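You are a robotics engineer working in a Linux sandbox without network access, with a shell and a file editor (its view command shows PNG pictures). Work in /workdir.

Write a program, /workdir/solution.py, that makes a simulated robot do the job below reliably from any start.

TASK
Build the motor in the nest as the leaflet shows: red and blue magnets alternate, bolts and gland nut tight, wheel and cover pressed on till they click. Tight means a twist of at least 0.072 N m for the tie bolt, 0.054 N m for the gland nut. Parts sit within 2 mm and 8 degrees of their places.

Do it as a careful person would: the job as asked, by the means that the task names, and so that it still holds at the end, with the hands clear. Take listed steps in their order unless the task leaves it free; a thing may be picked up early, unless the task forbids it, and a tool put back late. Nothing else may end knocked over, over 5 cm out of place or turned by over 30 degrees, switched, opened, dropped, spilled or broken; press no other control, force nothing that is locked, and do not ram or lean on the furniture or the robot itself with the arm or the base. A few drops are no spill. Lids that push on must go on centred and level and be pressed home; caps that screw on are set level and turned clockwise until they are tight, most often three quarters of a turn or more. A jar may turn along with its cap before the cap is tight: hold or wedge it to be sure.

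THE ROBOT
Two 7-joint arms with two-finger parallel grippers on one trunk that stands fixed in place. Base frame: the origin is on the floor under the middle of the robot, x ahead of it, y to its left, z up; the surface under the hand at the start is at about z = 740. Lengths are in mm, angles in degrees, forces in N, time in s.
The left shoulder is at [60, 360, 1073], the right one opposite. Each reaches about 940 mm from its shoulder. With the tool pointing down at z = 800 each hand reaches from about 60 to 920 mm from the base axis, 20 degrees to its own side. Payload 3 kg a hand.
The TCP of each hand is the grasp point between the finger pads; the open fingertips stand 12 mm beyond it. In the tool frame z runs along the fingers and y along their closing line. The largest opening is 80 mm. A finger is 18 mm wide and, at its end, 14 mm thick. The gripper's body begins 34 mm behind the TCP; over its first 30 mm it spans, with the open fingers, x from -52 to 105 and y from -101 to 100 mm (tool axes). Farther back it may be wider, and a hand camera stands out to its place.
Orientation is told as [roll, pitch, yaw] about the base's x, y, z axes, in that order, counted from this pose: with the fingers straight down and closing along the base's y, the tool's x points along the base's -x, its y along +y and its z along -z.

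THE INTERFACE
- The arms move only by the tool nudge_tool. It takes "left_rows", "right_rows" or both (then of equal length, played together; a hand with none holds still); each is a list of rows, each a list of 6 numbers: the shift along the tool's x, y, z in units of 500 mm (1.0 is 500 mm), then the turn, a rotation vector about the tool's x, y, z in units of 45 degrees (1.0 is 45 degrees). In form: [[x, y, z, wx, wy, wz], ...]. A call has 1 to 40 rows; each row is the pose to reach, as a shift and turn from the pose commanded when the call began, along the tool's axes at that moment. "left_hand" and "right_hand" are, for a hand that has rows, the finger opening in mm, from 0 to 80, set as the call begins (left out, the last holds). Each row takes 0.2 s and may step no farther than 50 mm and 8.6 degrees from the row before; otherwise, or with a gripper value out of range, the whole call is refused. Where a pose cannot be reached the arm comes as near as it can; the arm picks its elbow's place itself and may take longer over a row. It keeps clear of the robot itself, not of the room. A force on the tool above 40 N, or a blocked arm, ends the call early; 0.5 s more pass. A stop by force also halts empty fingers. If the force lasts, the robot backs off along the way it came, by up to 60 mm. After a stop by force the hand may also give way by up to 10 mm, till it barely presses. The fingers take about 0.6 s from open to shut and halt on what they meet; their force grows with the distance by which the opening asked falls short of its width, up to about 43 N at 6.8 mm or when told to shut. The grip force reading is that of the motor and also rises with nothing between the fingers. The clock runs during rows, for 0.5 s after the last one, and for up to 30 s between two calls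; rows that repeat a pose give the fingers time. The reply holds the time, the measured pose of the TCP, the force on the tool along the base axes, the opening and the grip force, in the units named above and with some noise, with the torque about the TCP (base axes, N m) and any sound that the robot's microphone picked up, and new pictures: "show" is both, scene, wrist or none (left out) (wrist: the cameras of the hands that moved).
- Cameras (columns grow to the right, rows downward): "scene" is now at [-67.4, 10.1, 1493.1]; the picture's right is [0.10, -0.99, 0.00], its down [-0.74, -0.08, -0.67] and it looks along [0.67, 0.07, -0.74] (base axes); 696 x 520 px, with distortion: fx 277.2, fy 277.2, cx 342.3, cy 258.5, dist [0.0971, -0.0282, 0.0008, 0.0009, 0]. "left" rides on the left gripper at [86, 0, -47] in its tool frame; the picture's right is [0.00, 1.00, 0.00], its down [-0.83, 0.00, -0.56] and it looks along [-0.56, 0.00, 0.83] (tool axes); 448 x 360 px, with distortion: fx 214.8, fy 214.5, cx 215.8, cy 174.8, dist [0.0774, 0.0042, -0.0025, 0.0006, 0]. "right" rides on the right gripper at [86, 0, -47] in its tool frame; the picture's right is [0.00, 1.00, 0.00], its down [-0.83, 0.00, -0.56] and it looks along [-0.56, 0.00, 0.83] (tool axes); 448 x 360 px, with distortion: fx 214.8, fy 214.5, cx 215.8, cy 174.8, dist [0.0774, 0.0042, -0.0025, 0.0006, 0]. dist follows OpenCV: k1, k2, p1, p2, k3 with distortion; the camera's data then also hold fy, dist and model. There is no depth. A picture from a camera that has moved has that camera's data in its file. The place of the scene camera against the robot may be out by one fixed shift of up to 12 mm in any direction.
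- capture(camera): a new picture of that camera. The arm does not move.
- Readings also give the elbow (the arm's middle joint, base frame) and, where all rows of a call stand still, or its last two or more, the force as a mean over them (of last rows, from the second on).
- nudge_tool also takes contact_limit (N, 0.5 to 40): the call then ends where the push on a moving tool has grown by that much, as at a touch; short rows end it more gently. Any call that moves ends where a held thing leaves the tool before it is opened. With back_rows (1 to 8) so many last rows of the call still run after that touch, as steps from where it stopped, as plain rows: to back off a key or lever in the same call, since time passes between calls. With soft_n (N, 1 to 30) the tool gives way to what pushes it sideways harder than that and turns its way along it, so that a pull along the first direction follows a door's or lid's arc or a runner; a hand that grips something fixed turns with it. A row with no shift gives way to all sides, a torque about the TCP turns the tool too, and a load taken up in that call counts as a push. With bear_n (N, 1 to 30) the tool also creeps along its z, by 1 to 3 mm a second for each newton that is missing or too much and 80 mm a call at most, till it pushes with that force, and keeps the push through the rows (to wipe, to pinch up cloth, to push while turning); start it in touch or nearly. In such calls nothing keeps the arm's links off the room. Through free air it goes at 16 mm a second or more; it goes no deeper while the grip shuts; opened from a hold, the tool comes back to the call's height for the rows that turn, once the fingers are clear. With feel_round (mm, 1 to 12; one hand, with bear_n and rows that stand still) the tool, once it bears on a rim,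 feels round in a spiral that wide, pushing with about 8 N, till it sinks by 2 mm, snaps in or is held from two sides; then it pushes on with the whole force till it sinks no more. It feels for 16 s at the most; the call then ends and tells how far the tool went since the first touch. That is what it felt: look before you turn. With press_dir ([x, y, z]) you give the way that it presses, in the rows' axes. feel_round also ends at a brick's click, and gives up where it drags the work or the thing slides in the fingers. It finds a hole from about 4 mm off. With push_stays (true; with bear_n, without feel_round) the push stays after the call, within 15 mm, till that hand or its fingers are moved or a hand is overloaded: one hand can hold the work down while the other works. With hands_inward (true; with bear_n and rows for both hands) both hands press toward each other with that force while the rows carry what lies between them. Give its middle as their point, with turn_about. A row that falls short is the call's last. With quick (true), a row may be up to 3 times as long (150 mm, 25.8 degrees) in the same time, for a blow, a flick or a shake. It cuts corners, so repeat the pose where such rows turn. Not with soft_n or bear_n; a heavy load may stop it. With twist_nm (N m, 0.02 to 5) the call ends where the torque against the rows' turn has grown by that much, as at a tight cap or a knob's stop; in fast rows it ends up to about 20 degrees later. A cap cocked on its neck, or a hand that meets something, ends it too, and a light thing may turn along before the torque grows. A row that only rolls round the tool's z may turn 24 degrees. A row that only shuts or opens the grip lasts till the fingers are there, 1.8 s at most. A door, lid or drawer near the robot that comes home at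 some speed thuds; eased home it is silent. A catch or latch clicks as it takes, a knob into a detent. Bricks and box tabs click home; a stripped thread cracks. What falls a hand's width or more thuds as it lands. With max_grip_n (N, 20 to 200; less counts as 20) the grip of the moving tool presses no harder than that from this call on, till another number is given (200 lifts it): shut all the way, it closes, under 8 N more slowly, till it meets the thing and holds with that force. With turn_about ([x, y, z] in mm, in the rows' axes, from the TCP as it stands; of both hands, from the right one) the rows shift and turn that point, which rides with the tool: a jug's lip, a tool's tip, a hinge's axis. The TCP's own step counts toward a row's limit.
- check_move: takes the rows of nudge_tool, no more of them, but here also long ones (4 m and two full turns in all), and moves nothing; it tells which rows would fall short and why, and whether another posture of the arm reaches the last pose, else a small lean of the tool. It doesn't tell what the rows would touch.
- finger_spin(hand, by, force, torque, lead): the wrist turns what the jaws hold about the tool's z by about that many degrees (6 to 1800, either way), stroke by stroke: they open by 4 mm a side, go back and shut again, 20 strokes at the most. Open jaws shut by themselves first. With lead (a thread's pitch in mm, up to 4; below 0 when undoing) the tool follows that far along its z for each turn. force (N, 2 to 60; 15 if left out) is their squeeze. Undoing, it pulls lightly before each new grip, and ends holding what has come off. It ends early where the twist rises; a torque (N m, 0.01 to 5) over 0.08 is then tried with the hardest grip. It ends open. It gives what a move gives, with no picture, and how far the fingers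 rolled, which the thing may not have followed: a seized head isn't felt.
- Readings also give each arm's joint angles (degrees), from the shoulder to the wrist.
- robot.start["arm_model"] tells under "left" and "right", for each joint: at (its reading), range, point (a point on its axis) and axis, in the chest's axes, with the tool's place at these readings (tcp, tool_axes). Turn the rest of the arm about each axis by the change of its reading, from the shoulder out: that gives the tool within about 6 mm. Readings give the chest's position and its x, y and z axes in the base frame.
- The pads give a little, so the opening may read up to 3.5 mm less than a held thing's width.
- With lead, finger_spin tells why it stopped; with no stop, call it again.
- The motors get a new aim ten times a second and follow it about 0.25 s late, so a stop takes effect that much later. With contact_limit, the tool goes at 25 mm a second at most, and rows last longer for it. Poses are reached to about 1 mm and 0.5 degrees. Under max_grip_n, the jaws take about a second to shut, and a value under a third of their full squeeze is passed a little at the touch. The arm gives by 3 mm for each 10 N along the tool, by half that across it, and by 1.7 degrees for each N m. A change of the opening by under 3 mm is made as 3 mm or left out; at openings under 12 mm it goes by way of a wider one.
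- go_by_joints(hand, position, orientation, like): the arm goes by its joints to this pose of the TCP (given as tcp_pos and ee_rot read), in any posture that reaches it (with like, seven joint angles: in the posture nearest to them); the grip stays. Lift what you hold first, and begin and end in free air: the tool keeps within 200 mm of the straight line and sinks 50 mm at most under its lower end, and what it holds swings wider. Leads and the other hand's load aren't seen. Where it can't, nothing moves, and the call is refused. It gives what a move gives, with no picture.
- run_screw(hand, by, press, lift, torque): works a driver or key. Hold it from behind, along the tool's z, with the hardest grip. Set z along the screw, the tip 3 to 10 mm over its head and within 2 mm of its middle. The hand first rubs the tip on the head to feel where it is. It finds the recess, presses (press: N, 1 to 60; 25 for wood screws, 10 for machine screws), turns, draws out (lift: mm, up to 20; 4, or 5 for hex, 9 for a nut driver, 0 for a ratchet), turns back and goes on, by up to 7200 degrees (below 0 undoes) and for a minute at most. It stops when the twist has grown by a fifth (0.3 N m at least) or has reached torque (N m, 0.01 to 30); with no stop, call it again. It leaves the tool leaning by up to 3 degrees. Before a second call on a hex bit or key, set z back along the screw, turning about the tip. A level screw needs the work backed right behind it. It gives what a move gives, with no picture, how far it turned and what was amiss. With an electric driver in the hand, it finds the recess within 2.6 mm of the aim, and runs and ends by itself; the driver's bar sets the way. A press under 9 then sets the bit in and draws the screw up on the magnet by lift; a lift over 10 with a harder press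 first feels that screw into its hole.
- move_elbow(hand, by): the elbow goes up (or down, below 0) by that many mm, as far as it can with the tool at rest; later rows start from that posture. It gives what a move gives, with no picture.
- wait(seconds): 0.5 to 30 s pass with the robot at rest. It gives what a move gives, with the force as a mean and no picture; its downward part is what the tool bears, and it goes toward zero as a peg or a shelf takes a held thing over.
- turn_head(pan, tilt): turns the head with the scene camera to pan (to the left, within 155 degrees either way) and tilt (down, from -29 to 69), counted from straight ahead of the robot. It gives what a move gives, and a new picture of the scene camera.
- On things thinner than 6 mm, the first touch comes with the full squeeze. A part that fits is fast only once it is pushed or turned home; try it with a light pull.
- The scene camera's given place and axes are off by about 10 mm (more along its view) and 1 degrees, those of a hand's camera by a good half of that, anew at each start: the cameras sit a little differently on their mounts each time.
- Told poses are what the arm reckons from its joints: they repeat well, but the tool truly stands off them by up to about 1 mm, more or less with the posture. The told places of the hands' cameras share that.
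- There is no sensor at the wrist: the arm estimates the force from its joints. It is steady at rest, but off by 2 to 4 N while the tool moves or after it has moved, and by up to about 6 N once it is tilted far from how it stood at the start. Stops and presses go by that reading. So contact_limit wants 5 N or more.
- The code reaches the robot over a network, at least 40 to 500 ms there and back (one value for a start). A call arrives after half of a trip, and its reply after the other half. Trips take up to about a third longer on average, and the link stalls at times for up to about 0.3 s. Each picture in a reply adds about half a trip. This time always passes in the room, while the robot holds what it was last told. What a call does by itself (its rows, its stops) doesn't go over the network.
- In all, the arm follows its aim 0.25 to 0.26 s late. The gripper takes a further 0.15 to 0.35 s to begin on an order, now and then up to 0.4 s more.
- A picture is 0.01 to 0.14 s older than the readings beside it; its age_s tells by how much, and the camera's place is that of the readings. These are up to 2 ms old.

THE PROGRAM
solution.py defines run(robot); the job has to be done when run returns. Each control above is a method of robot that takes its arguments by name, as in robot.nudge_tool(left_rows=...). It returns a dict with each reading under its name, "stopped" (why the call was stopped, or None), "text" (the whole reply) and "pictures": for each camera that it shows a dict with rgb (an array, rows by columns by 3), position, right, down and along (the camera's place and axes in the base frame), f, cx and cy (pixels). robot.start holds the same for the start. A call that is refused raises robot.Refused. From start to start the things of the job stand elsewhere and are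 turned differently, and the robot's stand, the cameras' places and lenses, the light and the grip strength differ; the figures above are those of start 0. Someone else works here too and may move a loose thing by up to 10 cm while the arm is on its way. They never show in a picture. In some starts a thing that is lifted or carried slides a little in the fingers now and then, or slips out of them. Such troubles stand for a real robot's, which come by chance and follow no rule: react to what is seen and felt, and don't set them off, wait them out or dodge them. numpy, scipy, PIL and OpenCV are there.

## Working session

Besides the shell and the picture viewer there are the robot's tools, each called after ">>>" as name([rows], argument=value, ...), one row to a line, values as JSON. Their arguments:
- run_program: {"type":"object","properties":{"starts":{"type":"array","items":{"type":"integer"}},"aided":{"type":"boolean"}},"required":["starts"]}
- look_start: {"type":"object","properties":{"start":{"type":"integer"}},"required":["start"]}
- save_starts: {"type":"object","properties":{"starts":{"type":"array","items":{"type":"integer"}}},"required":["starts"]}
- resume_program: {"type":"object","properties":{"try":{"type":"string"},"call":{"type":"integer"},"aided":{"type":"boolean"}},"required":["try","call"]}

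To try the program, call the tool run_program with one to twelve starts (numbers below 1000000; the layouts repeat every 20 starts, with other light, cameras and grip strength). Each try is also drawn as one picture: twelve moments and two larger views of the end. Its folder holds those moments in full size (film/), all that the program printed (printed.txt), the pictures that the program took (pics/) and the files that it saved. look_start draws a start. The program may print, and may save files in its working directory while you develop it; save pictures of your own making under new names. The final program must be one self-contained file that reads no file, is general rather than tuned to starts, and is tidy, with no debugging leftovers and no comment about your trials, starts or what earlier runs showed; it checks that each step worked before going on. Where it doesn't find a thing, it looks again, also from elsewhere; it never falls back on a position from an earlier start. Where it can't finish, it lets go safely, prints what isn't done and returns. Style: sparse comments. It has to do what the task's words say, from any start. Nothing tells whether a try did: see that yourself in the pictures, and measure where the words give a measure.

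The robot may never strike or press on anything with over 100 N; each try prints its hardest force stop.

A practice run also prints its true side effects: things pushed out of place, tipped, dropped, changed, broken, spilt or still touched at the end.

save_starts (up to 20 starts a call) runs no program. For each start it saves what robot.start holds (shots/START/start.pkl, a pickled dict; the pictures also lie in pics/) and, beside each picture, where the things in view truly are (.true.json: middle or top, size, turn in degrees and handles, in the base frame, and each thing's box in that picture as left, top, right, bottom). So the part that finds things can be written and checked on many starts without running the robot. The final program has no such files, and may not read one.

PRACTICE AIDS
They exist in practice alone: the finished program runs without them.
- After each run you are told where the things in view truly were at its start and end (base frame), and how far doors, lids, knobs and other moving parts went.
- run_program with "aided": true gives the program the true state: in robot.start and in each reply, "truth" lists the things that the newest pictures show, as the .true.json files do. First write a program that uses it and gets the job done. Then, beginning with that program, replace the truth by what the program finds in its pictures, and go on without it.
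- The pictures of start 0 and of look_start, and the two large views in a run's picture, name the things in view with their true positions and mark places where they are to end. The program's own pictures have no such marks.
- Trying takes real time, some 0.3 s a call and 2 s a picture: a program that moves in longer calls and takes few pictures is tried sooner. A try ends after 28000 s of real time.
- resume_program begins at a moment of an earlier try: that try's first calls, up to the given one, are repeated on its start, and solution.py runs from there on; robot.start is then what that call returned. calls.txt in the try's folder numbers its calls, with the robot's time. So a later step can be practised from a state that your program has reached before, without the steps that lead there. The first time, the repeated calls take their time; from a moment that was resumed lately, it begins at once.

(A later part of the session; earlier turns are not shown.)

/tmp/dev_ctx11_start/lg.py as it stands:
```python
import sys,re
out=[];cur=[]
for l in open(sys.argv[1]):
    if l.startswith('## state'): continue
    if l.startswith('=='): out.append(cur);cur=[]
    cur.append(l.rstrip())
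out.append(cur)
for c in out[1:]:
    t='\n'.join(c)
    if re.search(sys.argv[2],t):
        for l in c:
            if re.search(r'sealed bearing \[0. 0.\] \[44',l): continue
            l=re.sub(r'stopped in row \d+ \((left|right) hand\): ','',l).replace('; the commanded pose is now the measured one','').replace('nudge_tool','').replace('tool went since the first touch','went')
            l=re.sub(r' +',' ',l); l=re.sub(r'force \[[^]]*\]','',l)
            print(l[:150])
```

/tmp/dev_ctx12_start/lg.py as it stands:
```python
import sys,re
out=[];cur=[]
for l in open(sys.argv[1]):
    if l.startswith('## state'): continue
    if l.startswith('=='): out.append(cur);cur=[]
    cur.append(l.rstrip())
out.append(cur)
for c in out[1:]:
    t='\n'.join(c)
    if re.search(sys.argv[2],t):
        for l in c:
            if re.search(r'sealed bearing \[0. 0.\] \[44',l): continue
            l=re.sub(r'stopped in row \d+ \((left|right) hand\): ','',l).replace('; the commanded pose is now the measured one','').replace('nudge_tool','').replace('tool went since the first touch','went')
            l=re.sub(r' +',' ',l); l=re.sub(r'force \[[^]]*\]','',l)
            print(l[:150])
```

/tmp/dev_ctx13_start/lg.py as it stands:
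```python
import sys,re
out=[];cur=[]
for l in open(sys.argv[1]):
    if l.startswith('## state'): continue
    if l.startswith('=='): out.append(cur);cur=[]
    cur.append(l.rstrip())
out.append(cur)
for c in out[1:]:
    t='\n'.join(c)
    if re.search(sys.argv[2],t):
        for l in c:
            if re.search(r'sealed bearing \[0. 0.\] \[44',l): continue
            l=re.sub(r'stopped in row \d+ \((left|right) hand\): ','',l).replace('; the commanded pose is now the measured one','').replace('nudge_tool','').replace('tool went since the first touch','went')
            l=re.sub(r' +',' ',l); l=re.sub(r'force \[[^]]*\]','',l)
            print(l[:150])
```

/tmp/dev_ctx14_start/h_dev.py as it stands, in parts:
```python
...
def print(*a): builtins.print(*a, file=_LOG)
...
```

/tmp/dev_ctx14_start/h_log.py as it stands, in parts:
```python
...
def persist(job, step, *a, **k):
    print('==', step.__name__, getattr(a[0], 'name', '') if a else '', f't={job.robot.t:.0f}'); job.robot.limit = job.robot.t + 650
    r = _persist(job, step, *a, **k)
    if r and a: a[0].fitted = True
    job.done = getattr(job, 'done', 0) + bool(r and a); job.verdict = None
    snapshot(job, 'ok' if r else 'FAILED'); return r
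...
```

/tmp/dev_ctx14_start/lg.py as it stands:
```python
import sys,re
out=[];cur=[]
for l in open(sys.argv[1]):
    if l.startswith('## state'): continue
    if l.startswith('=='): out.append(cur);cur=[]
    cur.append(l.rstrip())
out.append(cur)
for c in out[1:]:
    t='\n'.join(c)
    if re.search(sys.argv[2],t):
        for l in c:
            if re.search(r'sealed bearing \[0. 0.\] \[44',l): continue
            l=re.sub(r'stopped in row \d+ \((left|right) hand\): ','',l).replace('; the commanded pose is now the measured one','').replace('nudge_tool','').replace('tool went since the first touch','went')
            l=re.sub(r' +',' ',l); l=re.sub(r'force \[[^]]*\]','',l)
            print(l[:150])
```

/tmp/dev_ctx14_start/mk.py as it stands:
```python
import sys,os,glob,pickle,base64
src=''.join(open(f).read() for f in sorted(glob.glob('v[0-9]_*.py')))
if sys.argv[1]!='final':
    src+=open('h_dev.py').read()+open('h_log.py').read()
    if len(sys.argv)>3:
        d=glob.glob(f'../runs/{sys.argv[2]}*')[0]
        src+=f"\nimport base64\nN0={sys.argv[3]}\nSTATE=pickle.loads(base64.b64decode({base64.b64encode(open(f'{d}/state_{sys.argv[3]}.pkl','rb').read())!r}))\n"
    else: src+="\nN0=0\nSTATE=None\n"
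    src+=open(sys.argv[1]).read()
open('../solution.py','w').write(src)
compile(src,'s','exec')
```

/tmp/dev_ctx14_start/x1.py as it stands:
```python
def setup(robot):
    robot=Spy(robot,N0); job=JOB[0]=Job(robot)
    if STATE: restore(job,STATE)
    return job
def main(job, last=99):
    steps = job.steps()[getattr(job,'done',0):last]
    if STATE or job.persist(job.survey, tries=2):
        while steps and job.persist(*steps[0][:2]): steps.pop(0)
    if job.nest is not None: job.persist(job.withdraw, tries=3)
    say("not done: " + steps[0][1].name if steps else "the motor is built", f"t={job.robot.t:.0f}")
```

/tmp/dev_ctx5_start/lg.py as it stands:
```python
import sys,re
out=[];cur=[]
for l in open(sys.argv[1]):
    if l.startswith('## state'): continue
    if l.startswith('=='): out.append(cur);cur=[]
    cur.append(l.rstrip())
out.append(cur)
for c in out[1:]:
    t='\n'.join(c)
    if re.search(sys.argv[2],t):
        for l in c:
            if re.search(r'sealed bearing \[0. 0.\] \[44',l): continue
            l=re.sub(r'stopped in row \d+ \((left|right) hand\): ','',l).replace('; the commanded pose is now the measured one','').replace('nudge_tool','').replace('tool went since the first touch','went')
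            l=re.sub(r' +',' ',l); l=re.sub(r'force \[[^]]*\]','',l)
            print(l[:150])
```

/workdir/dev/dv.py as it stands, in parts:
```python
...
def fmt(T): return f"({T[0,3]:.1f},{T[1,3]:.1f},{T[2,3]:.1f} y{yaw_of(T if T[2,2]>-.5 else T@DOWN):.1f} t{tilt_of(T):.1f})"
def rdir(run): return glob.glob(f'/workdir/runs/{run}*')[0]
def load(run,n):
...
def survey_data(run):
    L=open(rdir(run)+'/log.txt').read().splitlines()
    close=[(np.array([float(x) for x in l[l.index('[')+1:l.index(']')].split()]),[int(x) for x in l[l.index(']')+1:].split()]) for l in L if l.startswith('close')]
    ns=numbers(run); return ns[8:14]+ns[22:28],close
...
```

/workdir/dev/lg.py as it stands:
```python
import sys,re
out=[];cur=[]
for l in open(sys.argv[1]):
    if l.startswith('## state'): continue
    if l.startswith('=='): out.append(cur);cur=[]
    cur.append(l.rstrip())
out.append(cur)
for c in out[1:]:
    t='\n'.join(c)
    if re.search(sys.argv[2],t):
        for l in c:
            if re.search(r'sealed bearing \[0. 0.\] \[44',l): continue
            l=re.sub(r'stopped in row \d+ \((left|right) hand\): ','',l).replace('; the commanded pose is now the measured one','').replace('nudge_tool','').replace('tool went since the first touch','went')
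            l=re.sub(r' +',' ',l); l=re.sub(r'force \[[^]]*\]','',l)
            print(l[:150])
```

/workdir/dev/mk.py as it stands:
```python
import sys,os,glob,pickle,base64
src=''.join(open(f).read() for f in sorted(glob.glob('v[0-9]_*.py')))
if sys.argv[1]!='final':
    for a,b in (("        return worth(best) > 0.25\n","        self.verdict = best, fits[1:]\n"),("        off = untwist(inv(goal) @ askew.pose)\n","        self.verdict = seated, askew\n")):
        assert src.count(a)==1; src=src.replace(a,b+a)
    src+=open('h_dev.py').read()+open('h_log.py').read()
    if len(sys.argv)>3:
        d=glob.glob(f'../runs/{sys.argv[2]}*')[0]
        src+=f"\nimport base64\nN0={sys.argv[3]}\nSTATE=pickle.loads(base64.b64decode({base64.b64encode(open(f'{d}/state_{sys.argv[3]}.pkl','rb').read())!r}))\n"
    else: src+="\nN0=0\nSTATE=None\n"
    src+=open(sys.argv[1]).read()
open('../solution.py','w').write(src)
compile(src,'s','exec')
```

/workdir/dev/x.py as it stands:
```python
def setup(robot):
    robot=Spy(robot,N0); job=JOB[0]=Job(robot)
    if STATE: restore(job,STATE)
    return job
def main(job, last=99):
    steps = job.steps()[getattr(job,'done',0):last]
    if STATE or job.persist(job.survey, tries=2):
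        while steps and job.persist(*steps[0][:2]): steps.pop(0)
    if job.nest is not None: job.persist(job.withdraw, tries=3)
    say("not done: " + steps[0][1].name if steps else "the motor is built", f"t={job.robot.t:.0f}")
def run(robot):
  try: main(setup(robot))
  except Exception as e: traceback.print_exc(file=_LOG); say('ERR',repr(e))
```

View /tmp/a.png

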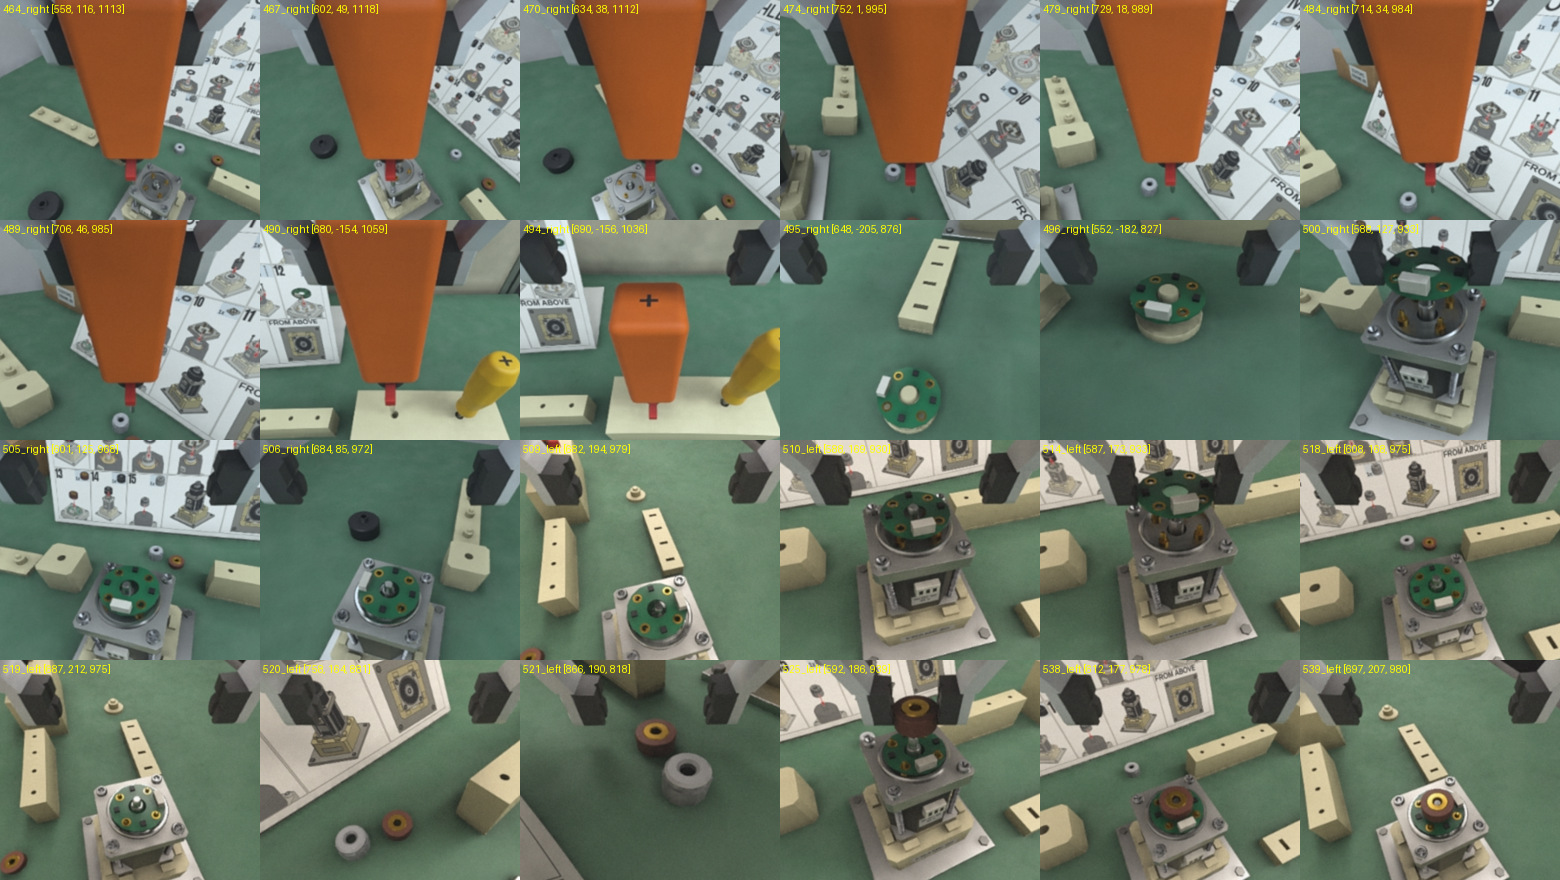

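```bash
cd /workdir/dev; sed -i 's/^ODDS=.*/ODDS=dict(flange=.1,bearing=.2,rotor=.35,magnet=.15,ring=.25,stator=.1,washer=.7,shield=.15,bolt=.3,driver=.12,board=.5,wheel=.3,cover=.3,nut=.3)/; s/^TURNS=.*/TURNS=dict()/' x7.py; sed -i 's/job.robot.t + 650/job.robot.t + 900/' h_log.py; cat x1.py x7.py > x.py; python3 mk.py x.py
```

```text
(no output)
```

>>> run_program(starts=[380,381,383,384,386,388,389,393,394,396,397,399], aided=true)

```text
start 380: the program ran to its end; ended at 3165 s after 847 calls; force stops 2, the hardest at 40 N; side effects: none; picture: runs/041_start380/film.png
truly, at the start (base frame, mm): front flange middle [596.0, 248.0, 747.0], turned -81.0 degrees; wound stator middle [731.0, 636.0, 766.0], turned -71.0 degrees; rear shield middle [785.0, 540.0, 752.0], turned 77.0 degrees; slotted rotor middle [476.0, 78.0, 797.0], turned -7.0 degrees; sealed bearing middle [700.0, 361.0, 761.0], turned -90.0 degrees; sealed bearing middle [700.0, 419.0, 761.0], turned -90.0 degrees; balance ring middle [700.0, 477.0, 761.0], turned -90.0 degrees; preload washer middle [700.0, 535.0, 758.0], turned -90.0 degrees; red magnet middle [570.0, 34.0, 759.0], turned -90.0 degrees; blue magnet middle [570.0, -38.0, 759.0], turned -90.0 degrees; red magnet middle [570.0, -2.0, 759.0], turned -90.0 degrees; blue magnet middle [570.0, -74.0, 759.0], turned -90.0 degrees; hall board middle [585.0, -160.0, 761.0], turned -90.0 degrees; tie bolt middle [725.0, 59.0, 779.0], turned -90.0 degrees; tie bolt middle [725.0, 23.0, 779.0], turned -90.0 degrees; tie bolt middle [725.0, -13.0, 779.0], turned -90.0 degrees
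truly, at the end (base frame, mm): front flange middle [620.0, 150.0, 784.0], turned -90.0 degrees; wound stator middle [618.0, 150.0, 814.0], turned -90.0 degrees; rear shield middle [620.0, 151.0, 849.0], turned 90.0 degrees; tie bolt middle [643.0, 174.0, 819.0], turned -126.0 degrees; tie bolt middle [596.0, 174.0, 819.0], turned -15.0 degrees; tie bolt middle [596.0, 127.0, 819.0], turned -157.0 degrees; tie bolt middle [643.0, 127.0, 819.0], turned -5.0 degrees; encoder cover middle [621.0, 150.0, 867.0], turned -158.0 degrees; gland nut middle [621.0, 150.0, 885.0], turned 42.0 degrees; cross screwdriver middle [720.0, -244.0, 841.0], turned -90.0 degrees
truly, parts that move: way bar (green end pushed in: it drives in; red: o slides from -5 (shut) to 5 (open) mm: 5 at the start, 5 to 5 on the way, 5 at the end; electric cross screwdriver shaft turns from 0 (shut) to 360 (open) degrees: -0 at the start, -6559.6 to 0.2 on the way, -6559.6 at the end
drops: rotor, magnet 4, balance ring, bolt 2, bolt 4, hall board | flips: 
FAILED hall board t=2690
FAILED wheel t=3002
end ['hall board', 'wheel'] t=3165

start 381: the program ran to its end; ended at 3730 s after 997 calls; force stops 0; side effects: none; picture: runs/041_start381/film.png
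truly, at the start (base frame, mm): front flange middle [503.0, -61.0, 747.0], turned -89.0 degrees; wound stator middle [666.0, 546.0, 766.0], turned 24.0 degrees; rear shield middle [635.0, 359.0, 752.0], turned 159.0 degrees; slotted rotor middle [659.0, 242.0, 797.0], turned -158.0 degrees; sealed bearing middle [750.0, 311.0, 761.0], turned -90.0 degrees; sealed bearing middle [750.0, 369.0, 761.0], turned -90.0 degrees; balance ring middle [750.0, 427.0, 761.0], turned -90.0 degrees; preload washer middle [750.0, 485.0, 758.0], turned -90.0 degrees; red magnet middle [620.0, -16.0, 759.0], turned -90.0 degrees; blue magnet middle [620.0, -88.0, 759.0], turned -90.0 degrees; red magnet middle [620.0, -52.0, 759.0], turned -90.0 degrees; blue magnet middle [620.0, -124.0, 759.0], turned -90.0 degrees; hall board middle [635.0, -210.0, 761.0], turned -90.0 degrees; tie bolt middle [775.0, 9.0, 779.0], turned -90.0 degrees; tie bolt middle [775.0, -27.0, 779.0], turned -90.0 degrees; tie bolt middle [775.0, -63.0, 779.0], turned -90.0 degrees
truly, at the end (base frame, mm): front flange middle [670.0, 100.0, 784.0], turned -90.0 degrees; wound stator middle [668.0, 100.0, 814.0], turned -90.0 degrees; rear shield middle [670.0, 100.0, 849.0], turned 180.0 degrees; blue magnet middle [624.0, -64.0, 758.0], turned 145.0 degrees; tie bolt middle [647.0, 124.0, 819.0], turned 57.0 degrees; tie bolt middle [647.0, 77.0, 819.0], turned 143.0 degrees; tie bolt middle [694.0, 77.0, 819.0], turned 130.0 degrees; encoder cover middle [670.0, 100.0, 866.0], turned 99.0 degrees; gland nut middle [670.0, 100.0, 885.0], turned -69.0 degrees
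truly, parts that move: way bar (green end pushed in: it drives in; red: o slides from -5 (shut) to 5 (open) mm: 5 at the start, 5 to 5 on the way, 5 at the end; electric cross screwdriver shaft turns from 0 (shut) to 360 (open) degrees: 0.2 at the start, -6568.4 to 0.2 on the way, -6568.3 at the end
drops: magnet 1, magnet 3, magnet 4, bolt 1, wheel, gland nut | flips: 
FAILED magnet 1 t=1214
end ['magnet 1'] t=3730

start 383: the program ran to its end; ended at 1830 s after 484 calls; force stops 2, the hardest at 40 N; side effects: none; picture: runs/041_start383/film.png
truly, at the start (base frame, mm): front flange middle [745.0, 54.0, 747.0], turned -174.0 degrees; wound stator middle [770.0, 483.0, 766.0], turned 69.0 degrees; rear shield middle [493.0, 400.0, 752.0], turned 144.0 degrees; slotted rotor middle [565.0, 24.0, 803.0], turned -96.0 degrees; sealed bearing middle [700.0, 211.0, 761.0], turned -90.0 degrees; sealed bearing middle [700.0, 269.0, 761.0], turned -90.0 degrees; balance ring middle [700.0, 327.0, 761.0], turned -90.0 degrees; preload washer middle [701.0, 384.0, 758.0], turned -90.0 degrees; red magnet middle [570.0, -116.0, 759.0], turned -90.0 degrees; blue magnet middle [570.0, -188.0, 759.0], turned -90.0 degrees; red magnet middle [570.0, -152.0, 759.0], turned -90.0 degrees; blue magnet middle [570.0, -224.0, 759.0], turned -90.0 degrees; hall board middle [585.0, -310.0, 761.0], turned -90.0 degrees; tie bolt middle [725.0, -91.0, 779.0], turned -90.0 degrees; tie bolt middle [725.0, -127.0, 779.0], turned -90.0 degrees; tie bolt middle [725.0, -163.0, 779.0], turned -90.0 degrees
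truly, at the end (base frame, mm): front flange middle [620.0, 0.0, 784.0], turned -180.0 degrees; wound stator middle [617.0, 0.0, 814.0], turned -90.0 degrees; rear shield middle [620.0, 0.0, 849.0], turned 91.0 degrees; slotted rotor middle [620.0, 0.0, 809.0], turned -72.0 degrees; preload washer middle [620.0, 0.0, 846.0], turned -143.0 degrees; hall board middle [621.0, 0.0, 858.0], turned -89.0 degrees; tie bolt middle [643.0, 23.0, 819.0], turned 75.0 degrees; tie bolt middle [596.0, 23.0, 819.0], turned 111.0 degrees; tie bolt middle [596.0, -24.0, 819.0], turned 133.0 degrees; tie bolt middle [643.0, -24.0, 819.0], turned 127.0 degrees; encoder wheel middle [620.0, 0.0, 864.0], turned -133.0 degrees; encoder cover middle [620.0, 0.0, 866.0], turned 106.0 degrees; gland nut middle [620.0, 0.0, 885.0], turned 149.0 degrees; electric cross screwdriver middle [722.0, -307.0, 899.0], turned -90.0 degrees; cross screwdriver middle [720.0, -394.0, 841.0], turned -90.0 degrees; way bar (green end pushed in: it drives in; red: o middle [716.0, -307.0, 849.0], slid to 5.0 (shut -5.0, open 5.0)
truly, parts that move: way bar (green end pushed in: it drives in; red: o slides from -5 (shut) to 5 (open) mm: 5 at the start, 5 to 5 on the way, 5 at the end
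drops: flange, magnet 3, washer | flips: 
end [] t=1830

start 384: the program ran to its end; ended at 2350 s after 665 calls; force stops 1, the hardest at 40 N; side effects: none; picture: runs/041_start384/film.png
truly, at the start (base frame, mm): front flange middle [514.0, 90.0, 747.0], turned -45.0 degrees; wound stator middle [621.0, -22.0, 766.0], turned -8.0 degrees; rear shield middle [905.0, 293.0, 752.0], turned 80.0 degrees; slotted rotor middle [582.0, 314.0, 797.0], turned -66.0 degrees; sealed bearing middle [800.0, 161.0, 761.0], turned -90.0 degrees; sealed bearing middle [800.0, 219.0, 761.0], turned -90.0 degrees; balance ring middle [800.0, 277.0, 761.0], turned -90.0 degrees; preload washer middle [800.0, 335.0, 758.0], turned -90.0 degrees; red magnet middle [670.0, -166.0, 759.0], turned -90.0 degrees; blue magnet middle [670.0, -238.0, 759.0], turned -90.0 degrees; red magnet middle [670.0, -202.0, 759.0], turned -90.0 degrees; blue magnet middle [670.0, -274.0, 759.0], turned -90.0 degrees; hall board middle [685.0, -360.0, 761.0], turned -90.0 degrees; tie bolt middle [825.0, -141.0, 779.0], turned -90.0 degrees; tie bolt middle [825.0, -177.0, 779.0], turned -90.0 degrees; tie bolt middle [825.0, -213.0, 779.0], turned -90.0 degrees
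truly, at the end (base frame, mm): front flange middle [720.0, -50.0, 784.0], turned -90.0 degrees; wound stator middle [718.0, -50.0, 814.0], turned -90.0 degrees; rear shield middle [720.0, -49.0, 849.0], turned 90.0 degrees; tie bolt middle [743.0, -27.0, 819.0], turned 94.0 degrees; tie bolt middle [696.0, -27.0, 819.0], turned 110.0 degrees; tie bolt middle [696.0, -74.0, 819.0], turned 153.0 degrees; tie bolt middle [743.0, -73.0, 819.0], turned -139.0 degrees; encoder wheel middle [720.0, -50.0, 864.0], turned 13.0 degrees; encoder cover middle [720.0, -49.0, 866.0], turned -139.0 degrees; gland nut middle [720.0, -49.0, 885.0], turned -105.0 degrees
truly, parts that move: way bar (green end pushed in: it drives in; red: o slides from -5 (shut) to 5 (open) mm: 5 at the start, 5 to 5 on the way, 5 at the end; electric cross screwdriver shaft turns from 0 (shut) to 360 (open) degrees: -6477.5 at the start, -6477.5 to -6477.5 on the way, -6477.5 at the end
drops: rotor, stator, washer, bolt 1, wheel | flips: 
end [] t=2350

start 386: the program ran to its end; ended at 3078 s after 856 calls; force stops 0; side effects: none; picture: runs/041_start386/film.png
truly, at the start (base frame, mm): front flange middle [732.0, 419.0, 747.0], turned -8.0 degrees; wound stator middle [521.0, 296.0, 766.0], turned 133.0 degrees; rear shield middle [365.0, 402.0, 752.0], turned -51.0 degrees; slotted rotor middle [814.0, 367.0, 797.0], turned -44.0 degrees; sealed bearing middle [650.0, 261.0, 761.0], turned -90.0 degrees; sealed bearing middle [650.0, 319.0, 761.0], turned -90.0 degrees; balance ring middle [650.0, 377.0, 761.0], turned -90.0 degrees; preload washer middle [650.0, 436.0, 758.0], turned -77.0 degrees; red magnet middle [520.0, -66.0, 759.0], turned -90.0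 degrees; blue magnet middle [520.0, -138.0, 759.0], turned -90.0 degrees; red magnet middle [520.0, -102.0, 759.0], turned -90.0 degrees; blue magnet middle [520.0, -174.0, 759.0], turned -90.0 degrees; hall board middle [535.0, -260.0, 761.0], turned -90.0 degrees; tie bolt middle [675.0, -41.0, 779.0], turned -90.0 degrees; tie bolt middle [675.0, -77.0, 779.0], turned -90.0 degrees; tie bolt middle [675.0, -113.0, 779.0], turned -90.0 degrees
truly, at the end (base frame, mm): front flange middle [570.0, 50.0, 784.0], turned 0.0 degrees; wound stator middle [568.0, 50.0, 814.0], turned -91.0 degrees; rear shield middle [570.0, 50.0, 849.0], turned -90.0 degrees; tie bolt middle [390.0, -48.0, 743.0], turned -121.0 degrees; tie bolt middle [546.0, 27.0, 819.0], turned 147.0 degrees; tie bolt middle [632.0, -48.0, 743.0], turned 2.0 degrees; encoder cover middle [570.0, 50.0, 866.0], turned 154.0 degrees; gland nut middle [610.0, -36.0, 748.0], turned 105.0 degrees; electric cross screwdriver middle [671.0, -256.0, 899.0], turned -90.0 degrees; cross screwdriver middle [670.0, -344.0, 841.0], turned -90.0 degrees; way bar (green end pushed in: it drives in; red: o middle [666.0, -257.0, 849.0], slid to 5.0 (shut -5.0, open 5.0); electric cross screwdriver shaft middle [670.0, -257.0, 795.0], turned to -3311.2 degrees (shut 0.0, open 360.0)
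truly, parts that move: way bar (green end pushed in: it drives in; red: o slides from -5 (shut) to 5 (open) mm: 5 at the start, 5 to 5 on the way, 5 at the end; electric cross screwdriver shaft turns from 0 (shut) to 360 (open) degrees: -3311.2 at the start, -3311.2 to -3311.2 on the way, -3311.2 at the end
drops: rotor, magnet 1, bolt 2, bolt 4, wheel, gland nut | flips: 
FAILED bolt 2 t=1614
FAILED bolt 4 t=2561
FAILED gland nut t=3071
end ['bolt 2', 'bolt 4', 'gland nut'] t=3078

start 388: the program ran to its end; ended at 1586 s after 458 calls; force stops 0; side effects: none; picture: runs/041_start388/film.png
truly, at the start (base frame, mm): front flange middle [571.0, 22.0, 747.0], turned 102.0 degrees; wound stator middle [483.0, 374.0, 766.0], turned 86.0 degrees; rear shield middle [633.0, 241.0, 752.0], turned -130.0 degrees; slotted rotor middle [847.0, 305.0, 797.0], turned -102.0 degrees; sealed bearing middle [750.0, 261.0, 761.0], turned -90.0 degrees; sealed bearing middle [750.0, 319.0, 761.0], turned -90.0 degrees; balance ring middle [750.0, 377.0, 761.0], turned -90.0 degrees; preload washer middle [750.0, 435.0, 758.0], turned -90.0 degrees; red magnet middle [620.0, -66.0, 759.0], turned -90.0 degrees; blue magnet middle [620.0, -138.0, 759.0], turned -90.0 degrees; red magnet middle [620.0, -102.0, 759.0], turned -90.0 degrees; blue magnet middle [620.0, -174.0, 759.0], turned -90.0 degrees; hall board middle [635.0, -260.0, 761.0], turned -90.0 degrees; tie bolt middle [775.0, -41.0, 779.0], turned -90.0 degrees; tie bolt middle [775.0, -77.0, 779.0], turned -90.0 degrees; tie bolt middle [775.0, -113.0, 779.0], turned -90.0 degrees
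truly, at the end (base frame, mm): front flange middle [670.0, 50.0, 784.0], turned 90.0 degrees; wound stator middle [667.0, 49.0, 814.0], turned -91.0 degrees; rear shield middle [669.0, 49.0, 849.0], turned -90.0 degrees; tie bolt middle [693.0, 73.0, 819.0], turned 72.0 degrees; tie bolt middle [646.0, 73.0, 819.0], turned 51.0 degrees; tie bolt middle [646.0, 26.0, 819.0], turned 145.0 degrees; tie bolt middle [693.0, 26.0, 819.0], turned 132.0 degrees; encoder cover middle [669.0, 49.0, 866.0], turned -37.0 degrees; gland nut middle [669.0, 49.0, 885.0], turned -89.0 degrees
truly, parts that move: way bar (green end pushed in: it drives in; red: o slides from -5 (shut) to 5 (open) mm: 5 at the start, 5 to 5 on the way, 5 at the end
drops: balance ring, rear bearing, washer, wheel | flips: 
end [] t=1586

start 389: the program ran to its end; ended at 2123 s after 608 calls; force stops 0; side effects: none; picture: runs/041_start389/film.png
truly, at the start (base frame, mm): front flange middle [432.0, 396.0, 747.0], turned 0.0 degrees; wound stator middle [493.0, 283.0, 766.0], turned 150.0 degrees; rear shield middle [595.0, 463.0, 752.0], turned -99.0 degrees; slotted rotor middle [455.0, 85.0, 797.0], turned -26.0 degrees; sealed bearing middle [700.0, 311.0, 761.0], turned -90.0 degrees; sealed bearing middle [700.0, 368.0, 761.0], turned -88.0 degrees; balance ring middle [700.0, 427.0, 761.0], turned -90.0 degrees; preload washer middle [700.0, 485.0, 758.0], turned -90.0 degrees; red magnet middle [570.0, -16.0, 759.0], turned -90.0 degrees; blue magnet middle [570.0, -88.0, 759.0], turned -90.0 degrees; red magnet middle [570.0, -52.0, 759.0], turned -90.0 degrees; blue magnet middle [570.0, -124.0, 759.0], turned -90.0 degrees; hall board middle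 [585.0, -210.0, 761.0], turned -90.0 degrees; tie bolt middle [725.0, 9.0, 779.0], turned -90.0 degrees; tie bolt middle [725.0, -27.0, 779.0], turned -90.0 degrees; tie bolt middle [725.0, -63.0, 779.0], turned -90.0 degrees
truly, at the end (base frame, mm): front flange middle [620.0, 99.0, 784.0], turned 0.0 degrees; wound stator middle [618.0, 100.0, 814.0], turned -90.0 degrees; rear shield middle [620.0, 100.0, 849.0], turned -90.0 degrees; tie bolt middle [644.0, 123.0, 819.0], turned -123.0 degrees; tie bolt middle [597.0, 123.0, 819.0], turned 107.0 degrees; tie bolt middle [597.0, 76.0, 819.0], turned 152.0 degrees; tie bolt middle [644.0, 76.0, 819.0], turned -28.0 degrees; encoder cover middle [620.0, 100.0, 866.0], turned 10.0 degrees; gland nut middle [620.0, 100.0, 885.0], turned -117.0 degrees; cross screwdriver middle [720.0, -294.0, 841.0], turned -90.0 degrees; electric cross screwdriver middle [723.0, -207.0, 899.0], turned -91.0 degrees
truly, parts that move: way bar (green end pushed in: it drives in; red: o slides from -5 (shut) to 5 (open) mm: 5 at the start, 5 to 5 on the way, 5 at the end; electric cross screwdriver shaft turns from 0 (shut) to 360 (open) degrees: 0 at the start, 0 to 0 on the way, 0 at the end
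drops: bolt 4, wheel, cover | flips: 
end [] t=2123

start 393: the program ran to its end; ended at 3514 s after 873 calls; force stops 1, the hardest at 40 N; side effects: none; picture: runs/041_start393/film.png
truly, at the start (base frame, mm): front flange middle [522.0, 256.0, 747.0], turned 145.0 degrees; wound stator middle [797.0, 451.0, 766.0], turned -37.0 degrees; rear shield middle [582.0, 368.0, 752.0], turned -123.0 degrees; slotted rotor middle [477.0, 159.0, 797.0], turned -33.0 degrees; sealed bearing middle [700.0, 311.0, 761.0], turned -90.0 degrees; sealed bearing middle [700.0, 369.0, 761.0], turned -90.0 degrees; balance ring middle [700.0, 427.0, 761.0], turned -90.0 degrees; preload washer middle [700.0, 485.0, 758.0], turned -90.0 degrees; red magnet middle [570.0, -16.0, 759.0], turned -90.0 degrees; blue magnet middle [570.0, -88.0, 759.0], turned -90.0 degrees; red magnet middle [570.0, -52.0, 759.0], turned -90.0 degrees; blue magnet middle [570.0, -124.0, 759.0], turned -90.0 degrees; hall board middle [585.0, -210.0, 761.0], turned -90.0 degrees; tie bolt middle [725.0, 9.0, 779.0], turned -90.0 degrees; tie bolt middle [725.0, -27.0, 779.0], turned -90.0 degrees; tie bolt middle [725.0, -63.0, 779.0], turned -90.0 degrees
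truly, at the end (base frame, mm): front flange middle [620.0, 100.0, 784.0], turned 180.0 degrees; wound stator middle [617.0, 100.0, 814.0], turned -90.0 degrees; rear shield middle [619.0, 100.0, 849.0], turned -90.0 degrees; tie bolt middle [643.0, 123.0, 819.0], turned -158.0 degrees; tie bolt middle [596.0, 123.0, 819.0], turned 115.0 degrees; tie bolt middle [596.0, 76.0, 819.0], turned 144.0 degrees; tie bolt middle [643.0, 76.0, 819.0], turned 139.0 degrees; encoder cover middle [619.0, 100.0, 867.0], turned -53.0 degrees; gland nut middle [619.0, 100.0, 886.0], turned 94.0 degrees; cross screwdriver middle [720.0, -294.0, 841.0], turned -90.0 degrees; electric cross screwdriver middle [718.0, -206.0, 899.0], turned -90.0 degrees
truly, parts that move: way bar (green end pushed in: it drives in; red: o slides from -5 (shut) to 5 (open) mm: 5 at the start, 5 to 5 on the way, 5 at the end; electric cross screwdriver shaft turns from 0 (shut) to 360 (open) degrees: 0 at the start, -6470.3 to 0 on the way, -6470.3 at the end
drops: rear bearing, washer, bolt 1, hall board, wheel, cover, gland nut | flips: 
FAILED hall board t=2210
FAILED wheel t=2482
FAILED gland nut t=3505
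end ['hall board', 'wheel', 'gland nut'] t=3514

start 394: the program ran to its end; ended at 3416 s after 988 calls; force stops 1, the hardest at 40 N; side effects: none; picture: runs/041_start394/film.png
truly, at the start (base frame, mm): front flange middle [508.0, 1.0, 747.0], turned -64.0 degrees; wound stator middle [778.0, 342.0, 766.0], turned 19.0 degrees; rear shield middle [410.0, -9.0, 752.0], turned 140.0 degrees; slotted rotor middle [432.0, 333.0, 797.0], turned 156.0 degrees; sealed bearing middle [700.0, 211.0, 761.0], turned -90.0 degrees; sealed bearing middle [700.0, 269.0, 761.0], turned -90.0 degrees; balance ring middle [700.0, 327.0, 761.0], turned -88.0 degrees; preload washer middle [700.0, 385.0, 758.0], turned -90.0 degrees; red magnet middle [570.0, -116.0, 759.0], turned -90.0 degrees; blue magnet middle [570.0, -188.0, 759.0], turned -90.0 degrees; red magnet middle [570.0, -152.0, 759.0], turned -90.0 degrees; blue magnet middle [570.0, -224.0, 759.0], turned -90.0 degrees; hall board middle [585.0, -310.0, 761.0], turned -90.0 degrees; tie bolt middle [725.0, -91.0, 779.0], turned -90.0 degrees; tie bolt middle [725.0, -127.0, 779.0], turned -90.0 degrees; tie bolt middle [725.0, -163.0, 779.0], turned -90.0 degrees
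truly, at the end (base frame, mm): front flange middle [620.0, 0.0, 784.0], turned -90.0 degrees; wound stator middle [618.0, 0.0, 814.0], turned -90.0 degrees; rear shield middle [620.0, 0.0, 849.0], turned 90.0 degrees; red magnet middle [612.0, -79.0, 742.0], turned -149.0 degrees; blue magnet middle [527.0, 75.0, 742.0], turned -2.0 degrees; tie bolt middle [644.0, 23.0, 819.0], turned 118.0 degrees; tie bolt middle [597.0, 24.0, 819.0], turned 104.0 degrees; tie bolt middle [596.0, -23.0, 819.0], turned 128.0 degrees; tie bolt middle [643.0, -24.0, 819.0], turned -96.0 degrees; encoder wheel middle [620.0, 0.0, 864.0], turned 23.0 degrees; encoder cover middle [620.0, 0.0, 866.0], turned 117.0 degrees; gland nut middle [620.0, 0.0, 885.0], turned 61.0 degrees; electric cross screwdriver middle [718.0, -306.0, 899.0], turned -90.0 degrees; cross screwdriver middle [720.0, -394.0, 841.0], turned -90.0 degrees; way bar (green end pushed in: it drives in; red: o middle [714.0, -306.0, 848.0], slid to 5.0 (shut -5.0, open 5.0)
truly, parts that move: way bar (green end pushed in: it drives in; red: o slides from -5 (shut) to 5 (open) mm: 5 at the start, 5 to 5 on the way, 5 at the end; electric cross screwdriver shaft turns from 0 (shut) to 360 (open) degrees: -0 at the start, -0 to -0 on the way, -0 at the end
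drops: magnet 2, magnet 4, bolt 1, bolt 4, gland nut | flips: 
FAILED magnet 1 t=618
FAILED magnet 4 t=2192
end ['magnet 1', 'magnet 4'] t=3416

start 396: the program ran to its end; ended at 1773 s after 516 calls; force stops 0; side effects: none; picture: runs/041_start396/film.png
truly, at the start (base frame, mm): front flange middle [412.0, 68.0, 747.0], turned -48.0 degrees; wound stator middle [429.0, -134.0, 766.0], turned 120.0 degrees; rear shield middle [508.0, 291.0, 752.0], turned -47.0 degrees; slotted rotor middle [725.0, 112.0, 797.0], turned 91.0 degrees; sealed bearing middle [650.0, 161.0, 761.0], turned -90.0 degrees; sealed bearing middle [650.0, 219.0, 761.0], turned -90.0 degrees; balance ring middle [650.0, 277.0, 761.0], turned -90.0 degrees; preload washer middle [650.0, 335.0, 758.0], turned -90.0 degrees; red magnet middle [520.0, -166.0, 759.0], turned -90.0 degrees; blue magnet middle [520.0, -238.0, 759.0], turned -90.0 degrees; red magnet middle [520.0, -202.0, 759.0], turned -90.0 degrees; blue magnet middle [520.0, -274.0, 759.0], turned -90.0 degrees; hall board middle [535.0, -360.0, 761.0], turned -90.0 degrees; tie bolt middle [675.0, -141.0, 779.0], turned -90.0 degrees; tie bolt middle [675.0, -177.0, 779.0], turned -90.0 degrees; tie bolt middle [675.0, -213.0, 779.0], turned -90.0 degrees
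truly, at the end (base frame, mm): front flange middle [570.0, -50.0, 784.0], turned 0.0 degrees; wound stator middle [568.0, -50.0, 814.0], turned -90.0 degrees; rear shield middle [571.0, -50.0, 849.0], turned -90.0 degrees; slotted rotor middle [570.0, -50.0, 809.0], turned 91.0 degrees; sealed bearing middle [571.0, -50.0, 841.0], turned -118.0 degrees; preload washer middle [645.0, 311.0, 749.0], turned -94.0 degrees; tie bolt middle [594.0, -27.0, 819.0], turned 76.0 degrees; tie bolt middle [547.0, -27.0, 819.0], turned 112.0 degrees; tie bolt middle [547.0, -74.0, 819.0], turned 137.0 degrees; tie bolt middle [594.0, -74.0, 819.0], turned -38.0 degrees; encoder cover middle [571.0, -50.0, 866.0], turned 133.0 degrees; gland nut middle [571.0, -50.0, 885.0], turned 74.0 degrees; electric cross screwdriver middle [672.0, -357.0, 899.0], turned -90.0 degrees; cross screwdriver middle [670.0, -444.0, 841.0], turned -90.0 degrees; way bar (green end pushed in: it drives in; red: o middle [666.0, -357.0, 849.0], slid to 5.0 (shut -5.0, open 5.0); electric cross screwdriver shaft middle [670.0, -357.0, 795.0], turned to -6466.7 degrees (shut 0.0, open 360.0)
truly, parts that move: way bar (green end pushed in: it drives in; red: o slides from -5 (shut) to 5 (open) mm: 5 at the start, 5 to 5 on the way, 5 at the end; electric cross screwdriver shaft turns from 0 (shut) to 360 (open) degrees: -6466.7 at the start, -6466.7 to -6466.7 on the way, -6466.7 at the end
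drops: flange, stator, washer, shield, hall board, gland nut | flips: 
FAILED washer t=910
end ['washer'] t=1773

start 397: the program ran to its end; ended at 1874 s after 533 calls; force stops 0; side effects: none; picture: runs/041_start397/film.png
truly, at the start (base frame, mm): front flange middle [599.0, 475.0, 747.0], turned 33.0 degrees; wound stator middle [578.0, 301.0, 766.0], turned -71.0 degrees; rear shield middle [519.0, 179.0, 752.0], turned 71.0 degrees; slotted rotor middle [765.0, 254.0, 797.0], turned -22.0 degrees; sealed bearing middle [700.0, 361.0, 761.0], turned -90.0 degrees; sealed bearing middle [700.0, 419.0, 761.0], turned -90.0 degrees; balance ring middle [700.0, 477.0, 761.0], turned -90.0 degrees; preload washer middle [700.0, 535.0, 758.0], turned -90.0 degrees; red magnet middle [570.0, 34.0, 759.0], turned -90.0 degrees; blue magnet middle [570.0, -38.0, 759.0], turned -90.0 degrees; red magnet middle [570.0, -2.0, 759.0], turned -90.0 degrees; blue magnet middle [570.0, -74.0, 759.0], turned -90.0 degrees; hall board middle [585.0, -160.0, 761.0], turned -90.0 degrees; tie bolt middle [725.0, 59.0, 779.0], turned -90.0 degrees; tie bolt middle [725.0, 23.0, 779.0], turned -90.0 degrees; tie bolt middle [725.0, -13.0, 779.0], turned -90.0 degrees
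truly, at the end (base frame, mm): front flange middle [620.0, 150.0, 784.0], turned -1.0 degrees; wound stator middle [617.0, 149.0, 814.0], turned -91.0 degrees; rear shield middle [620.0, 150.0, 849.0], turned 90.0 degrees; tie bolt middle [644.0, 173.0, 819.0], turned -137.0 degrees; tie bolt middle [597.0, 174.0, 819.0], turned -41.0 degrees; tie bolt middle [596.0, 127.0, 819.0], turned -157.0 degrees; encoder cover middle [620.0, 150.0, 866.0], turned -48.0 degrees; gland nut middle [620.0, 150.0, 885.0], turned 48.0 degrees; cross screwdriver middle [720.0, -244.0, 841.0], turned -90.0 degrees
truly, parts that move: way bar (green end pushed in: it drives in; red: o slides from -5 (shut) to 5 (open) mm: 5 at the start, 5 to 5 on the way, 5 at the end; electric cross screwdriver shaft turns from 0 (shut) to 360 (open) degrees: 0 at the start, 0 to 0 on the way, 0 at the end
drops: washer, bolt 1, bolt 2, cover | flips: 
end [] t=1874

start 399: the program ran to its end; ended at 2519 s after 651 calls; force stops 0; side effects: none; picture: runs/041_start399/film.png
truly, at the start (base frame, mm): front flange middle [848.0, 358.0, 747.0], turned 18.0 degrees; wound stator middle [444.0, -18.0, 766.0], turned 124.0 degrees; rear shield middle [767.0, 179.0, 752.0], turned -5.0 degrees; slotted rotor middle [726.0, 14.0, 797.0], turned 109.0 degrees; sealed bearing middle [700.0, 211.0, 761.0], turned -90.0 degrees; sealed bearing middle [700.0, 269.0, 761.0], turned -90.0 degrees; balance ring middle [700.0, 327.0, 761.0], turned -90.0 degrees; preload washer middle [700.0, 385.0, 758.0], turned -90.0 degrees; red magnet middle [570.0, -116.0, 759.0], turned -90.0 degrees; blue magnet middle [570.0, -188.0, 759.0], turned -90.0 degrees; red magnet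 middle [570.0, -152.0, 759.0], turned -90.0 degrees; blue magnet middle [570.0, -224.0, 759.0], turned -90.0 degrees; hall board middle [585.0, -310.0, 761.0], turned -90.0 degrees; tie bolt middle [725.0, -91.0, 779.0], turned -90.0 degrees; tie bolt middle [725.0, -127.0, 779.0], turned -90.0 degrees; tie bolt middle [725.0, -163.0, 779.0], turned -90.0 degrees
truly, at the end (base frame, mm): front flange middle [620.0, 0.0, 784.0], turned -1.0 degrees; wound stator middle [617.0, 0.0, 814.0], turned -91.0 degrees; rear shield middle [620.0, 0.0, 849.0], turned 0.0 degrees; tie bolt middle [644.0, 23.0, 819.0], turned 72.0 degrees; tie bolt middle [597.0, 24.0, 819.0], turned 78.0 degrees; tie bolt middle [596.0, -23.0, 819.0], turned -12.0 degrees; tie bolt middle [643.0, -24.0, 819.0], turned 75.0 degrees; encoder wheel middle [620.0, 0.0, 864.0], turned -54.0 degrees; encoder cover middle [620.0, 0.0, 866.0], turned 96.0 degrees; gland nut middle [620.0, 0.0, 885.0], turned 27.0 degrees; electric cross screwdriver middle [720.0, -306.0, 899.0], turned -90.0 degrees; cross screwdriver middle [720.0, -394.0, 841.0], turned -90.0 degrees; way bar (green end pushed in: it drives in; red: o middle [715.0, -307.0, 848.0], slid to 5.0 (shut -5.0, open 5.0)
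truly, parts that move: way bar (green end pushed in: it drives in; red: o slides from -5 (shut) to 5 (open) mm: 5 at the start, 5 to 5 on the way, 5 at the end; electric cross screwdriver shaft turns from 0 (shut) to 360 (open) degrees: -0 at the start, -6559.6 to -0 on the way, -6559.6 at the end
drops: magnet 1, magnet 2, washer, bolt 3, bolt 4, hall board, cover | flips: 
end [] t=2519
```

```bash
cd /workdir/dev; cat > sh.py <<'E'
import sys,re,subprocess
run,key=sys.argv[1],sys.argv[2]; n=int(sys.argv[3]) if len(sys.argv)>3 else 40; skip=int(sys.argv[4]) if len(sys.argv)>4 else 0
import glob; d=glob.glob(f'/workdir/runs/{run}*')[0]
L=subprocess.run(['python3','/workdir/dev/lg.py',d+'/log.txt',key],capture_output=True,text=True).stdout.splitlines()
i=next((k for k,l in enumerate(L) if 'DROPPED' in l or 'slipped' in l),0) if len(sys.argv)<6 else 0
out=[]
for l in L[i:]:
    l=re.sub(r' \[ ?-?\d\.\d* [^]]*\]','',l); l=re.sub(r' j \[.*','',l); l=re.sub(r' z-?\d+\.\.\d+','',l)
    if not out or l!=out[-1]: out.append(l)
print('\n'.join(x[:125] for x in out[skip:skip+n])); print('...',len(out))
E
python3 sh.py 041_start394 '== fit magnet 1' 22 0 all; python3 sh.py 041_start396 '== fit washer' 22
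```

```text
== fit magnet 1 t=412
 confirm v118 True 0.69 (-49.8,-115.7,4.0 y-0.2 t0.1) TRUE[-50, -116, 19] y-90 t0
 redness 1.03
 confirm v119 True 0.79 (-48.4,-116.2,4.1 y2.4 t0.1) TRUE[-50, -116, 19] y-90 t0
 confirm v120 True 0.87 (-50.3,-116.2,4.1 y1.1 t0.2) TRUE[-50, -116, 19] y-90 t0
 confirm v120 True 0.82 (-50.3,-116.3,4.1 y2.8 t0.3) TRUE[-50, -116, 19] y-90 t0
 gripped right (0.0,0.2,27.1 y90.0 t180.0) lean 0 cost 3 gap 11.4 j
 [124 ] heard: thud | row 13 (right): the held thing left the tool
the magnet 1 slipped out of the right hand
 redness -0.01
 redness 0.01
 confirm v129 True 0.81 (-116.4,-90.5,0.5 y-0.0 t0.2) TRUE[-117, -91, 5] y55 t0
 recognise v132 379 0.78 (-25.3,-63.6,4.3 y-8.7 t90.9) TRUE[-28, -78, 2] y-101 t90
 FOUND magnet 1 (-25.3,-63.6,4.3 y-8.7 t90.9) TRUE[-28, -78, 2] y-101 t90
 confirm v136 True 0.86 (-25.4,-63.9,4.3 y-8.7 t90.9) TRUE[-28, -78, 2] y-101 t90
 redness 1.01
 STROKE magnet 1 (-25.4,-63.9,4.3 y-8.7 t90.9) None 70 False
 confirm v137 True 0.71 (-30.6,-92.6,3.8 y-12.8 t89.1) TRUE[-28, -78, 2] y-101 t90
 confirm v138 True 0.77 (-30.7,-92.1,3.9 y-12.7 t88.8) TRUE[-28, -78, 2] y-101 t90
 confirm v138 True 0.71 (-30.7,-92.5,4.1 y-12.9 t88.7) TRUE[-28, -78, 2] y-101 t90
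the magnet 1 was not gripped well
 confirm v144 True 0.86 (-20.9,-93.8,4.1 y-11.7 t88.8) TRUE[-18, -79, 2] y65 t90
... 43
DROPPED washer row 3 of 22 at (68.5,330.3,44.1 y-4.2 t0.6)
 confirm v255 False 0.26 (82.0,388.2,16.9 y-0.0 t0.0) TRUE[75, 362, 9] y-94 t0
 recognise v257 94 0.93 (75.5,361.6,8.0 y-0.0 t0.0) TRUE[75, 362, 9] y-94 t0
 FOUND washer (75.5,361.6,8.0 y-0.0 t0.0) TRUE[75, 362, 9] y-94 t0
 confirm v261 True 0.97 (75.6,361.9,8.0 y-0.0 t0.0) TRUE[75, 362, 9] y-94 t0
 confirm v262 True 0.92 (74.9,361.0,8.0 y-0.0 t0.2) TRUE[75, 362, 9] y-94 t0
 confirm v262 True 0.87 (75.7,361.7,7.4 y-0.0 t0.1) TRUE[75, 362, 9] y-94 t0
the washer was not gripped well
 confirm v272 True 0.97 (75.6,361.7,8.0 y-0.0 t0.1) TRUE[75, 362, 9] y-94 t0
 confirm v273 True 0.93 (74.7,361.0,8.0 y-0.0 t0.2) TRUE[75, 362, 9] y-94 t0
 confirm v273 True 0.83 (75.7,361.6,7.4 y-0.0 t0.2) TRUE[75, 362, 9] y-94 t0
the washer was not gripped well
 confirm v282 True 0.97 (75.5,361.8,8.0 y-0.0 t0.2) TRUE[75, 362, 9] y-94 t0
 confirm v283 True 0.93 (74.7,360.9,8.0 y-0.0 t0.1) TRUE[75, 362, 9] y-94 t0
 confirm v283 True 0.86 (75.6,361.6,7.4 y-0.0 t0.2) TRUE[75, 362, 9] y-94 t0
the washer was not gripped well
 confirm v292 True 0.97 (75.3,361.9,8.0 y-0.0 t0.3) TRUE[75, 362, 9] y-94 t0
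 confirm v293 True 0.93 (74.6,360.9,8.0 y-0.0 t0.1) TRUE[75, 362, 9] y-94 t0
 confirm v293 True 0.89 (75.5,361.7,7.3 y-0.0 t0.2) TRUE[75, 362, 9] y-94 t0
the washer was not gripped well
... 20
```

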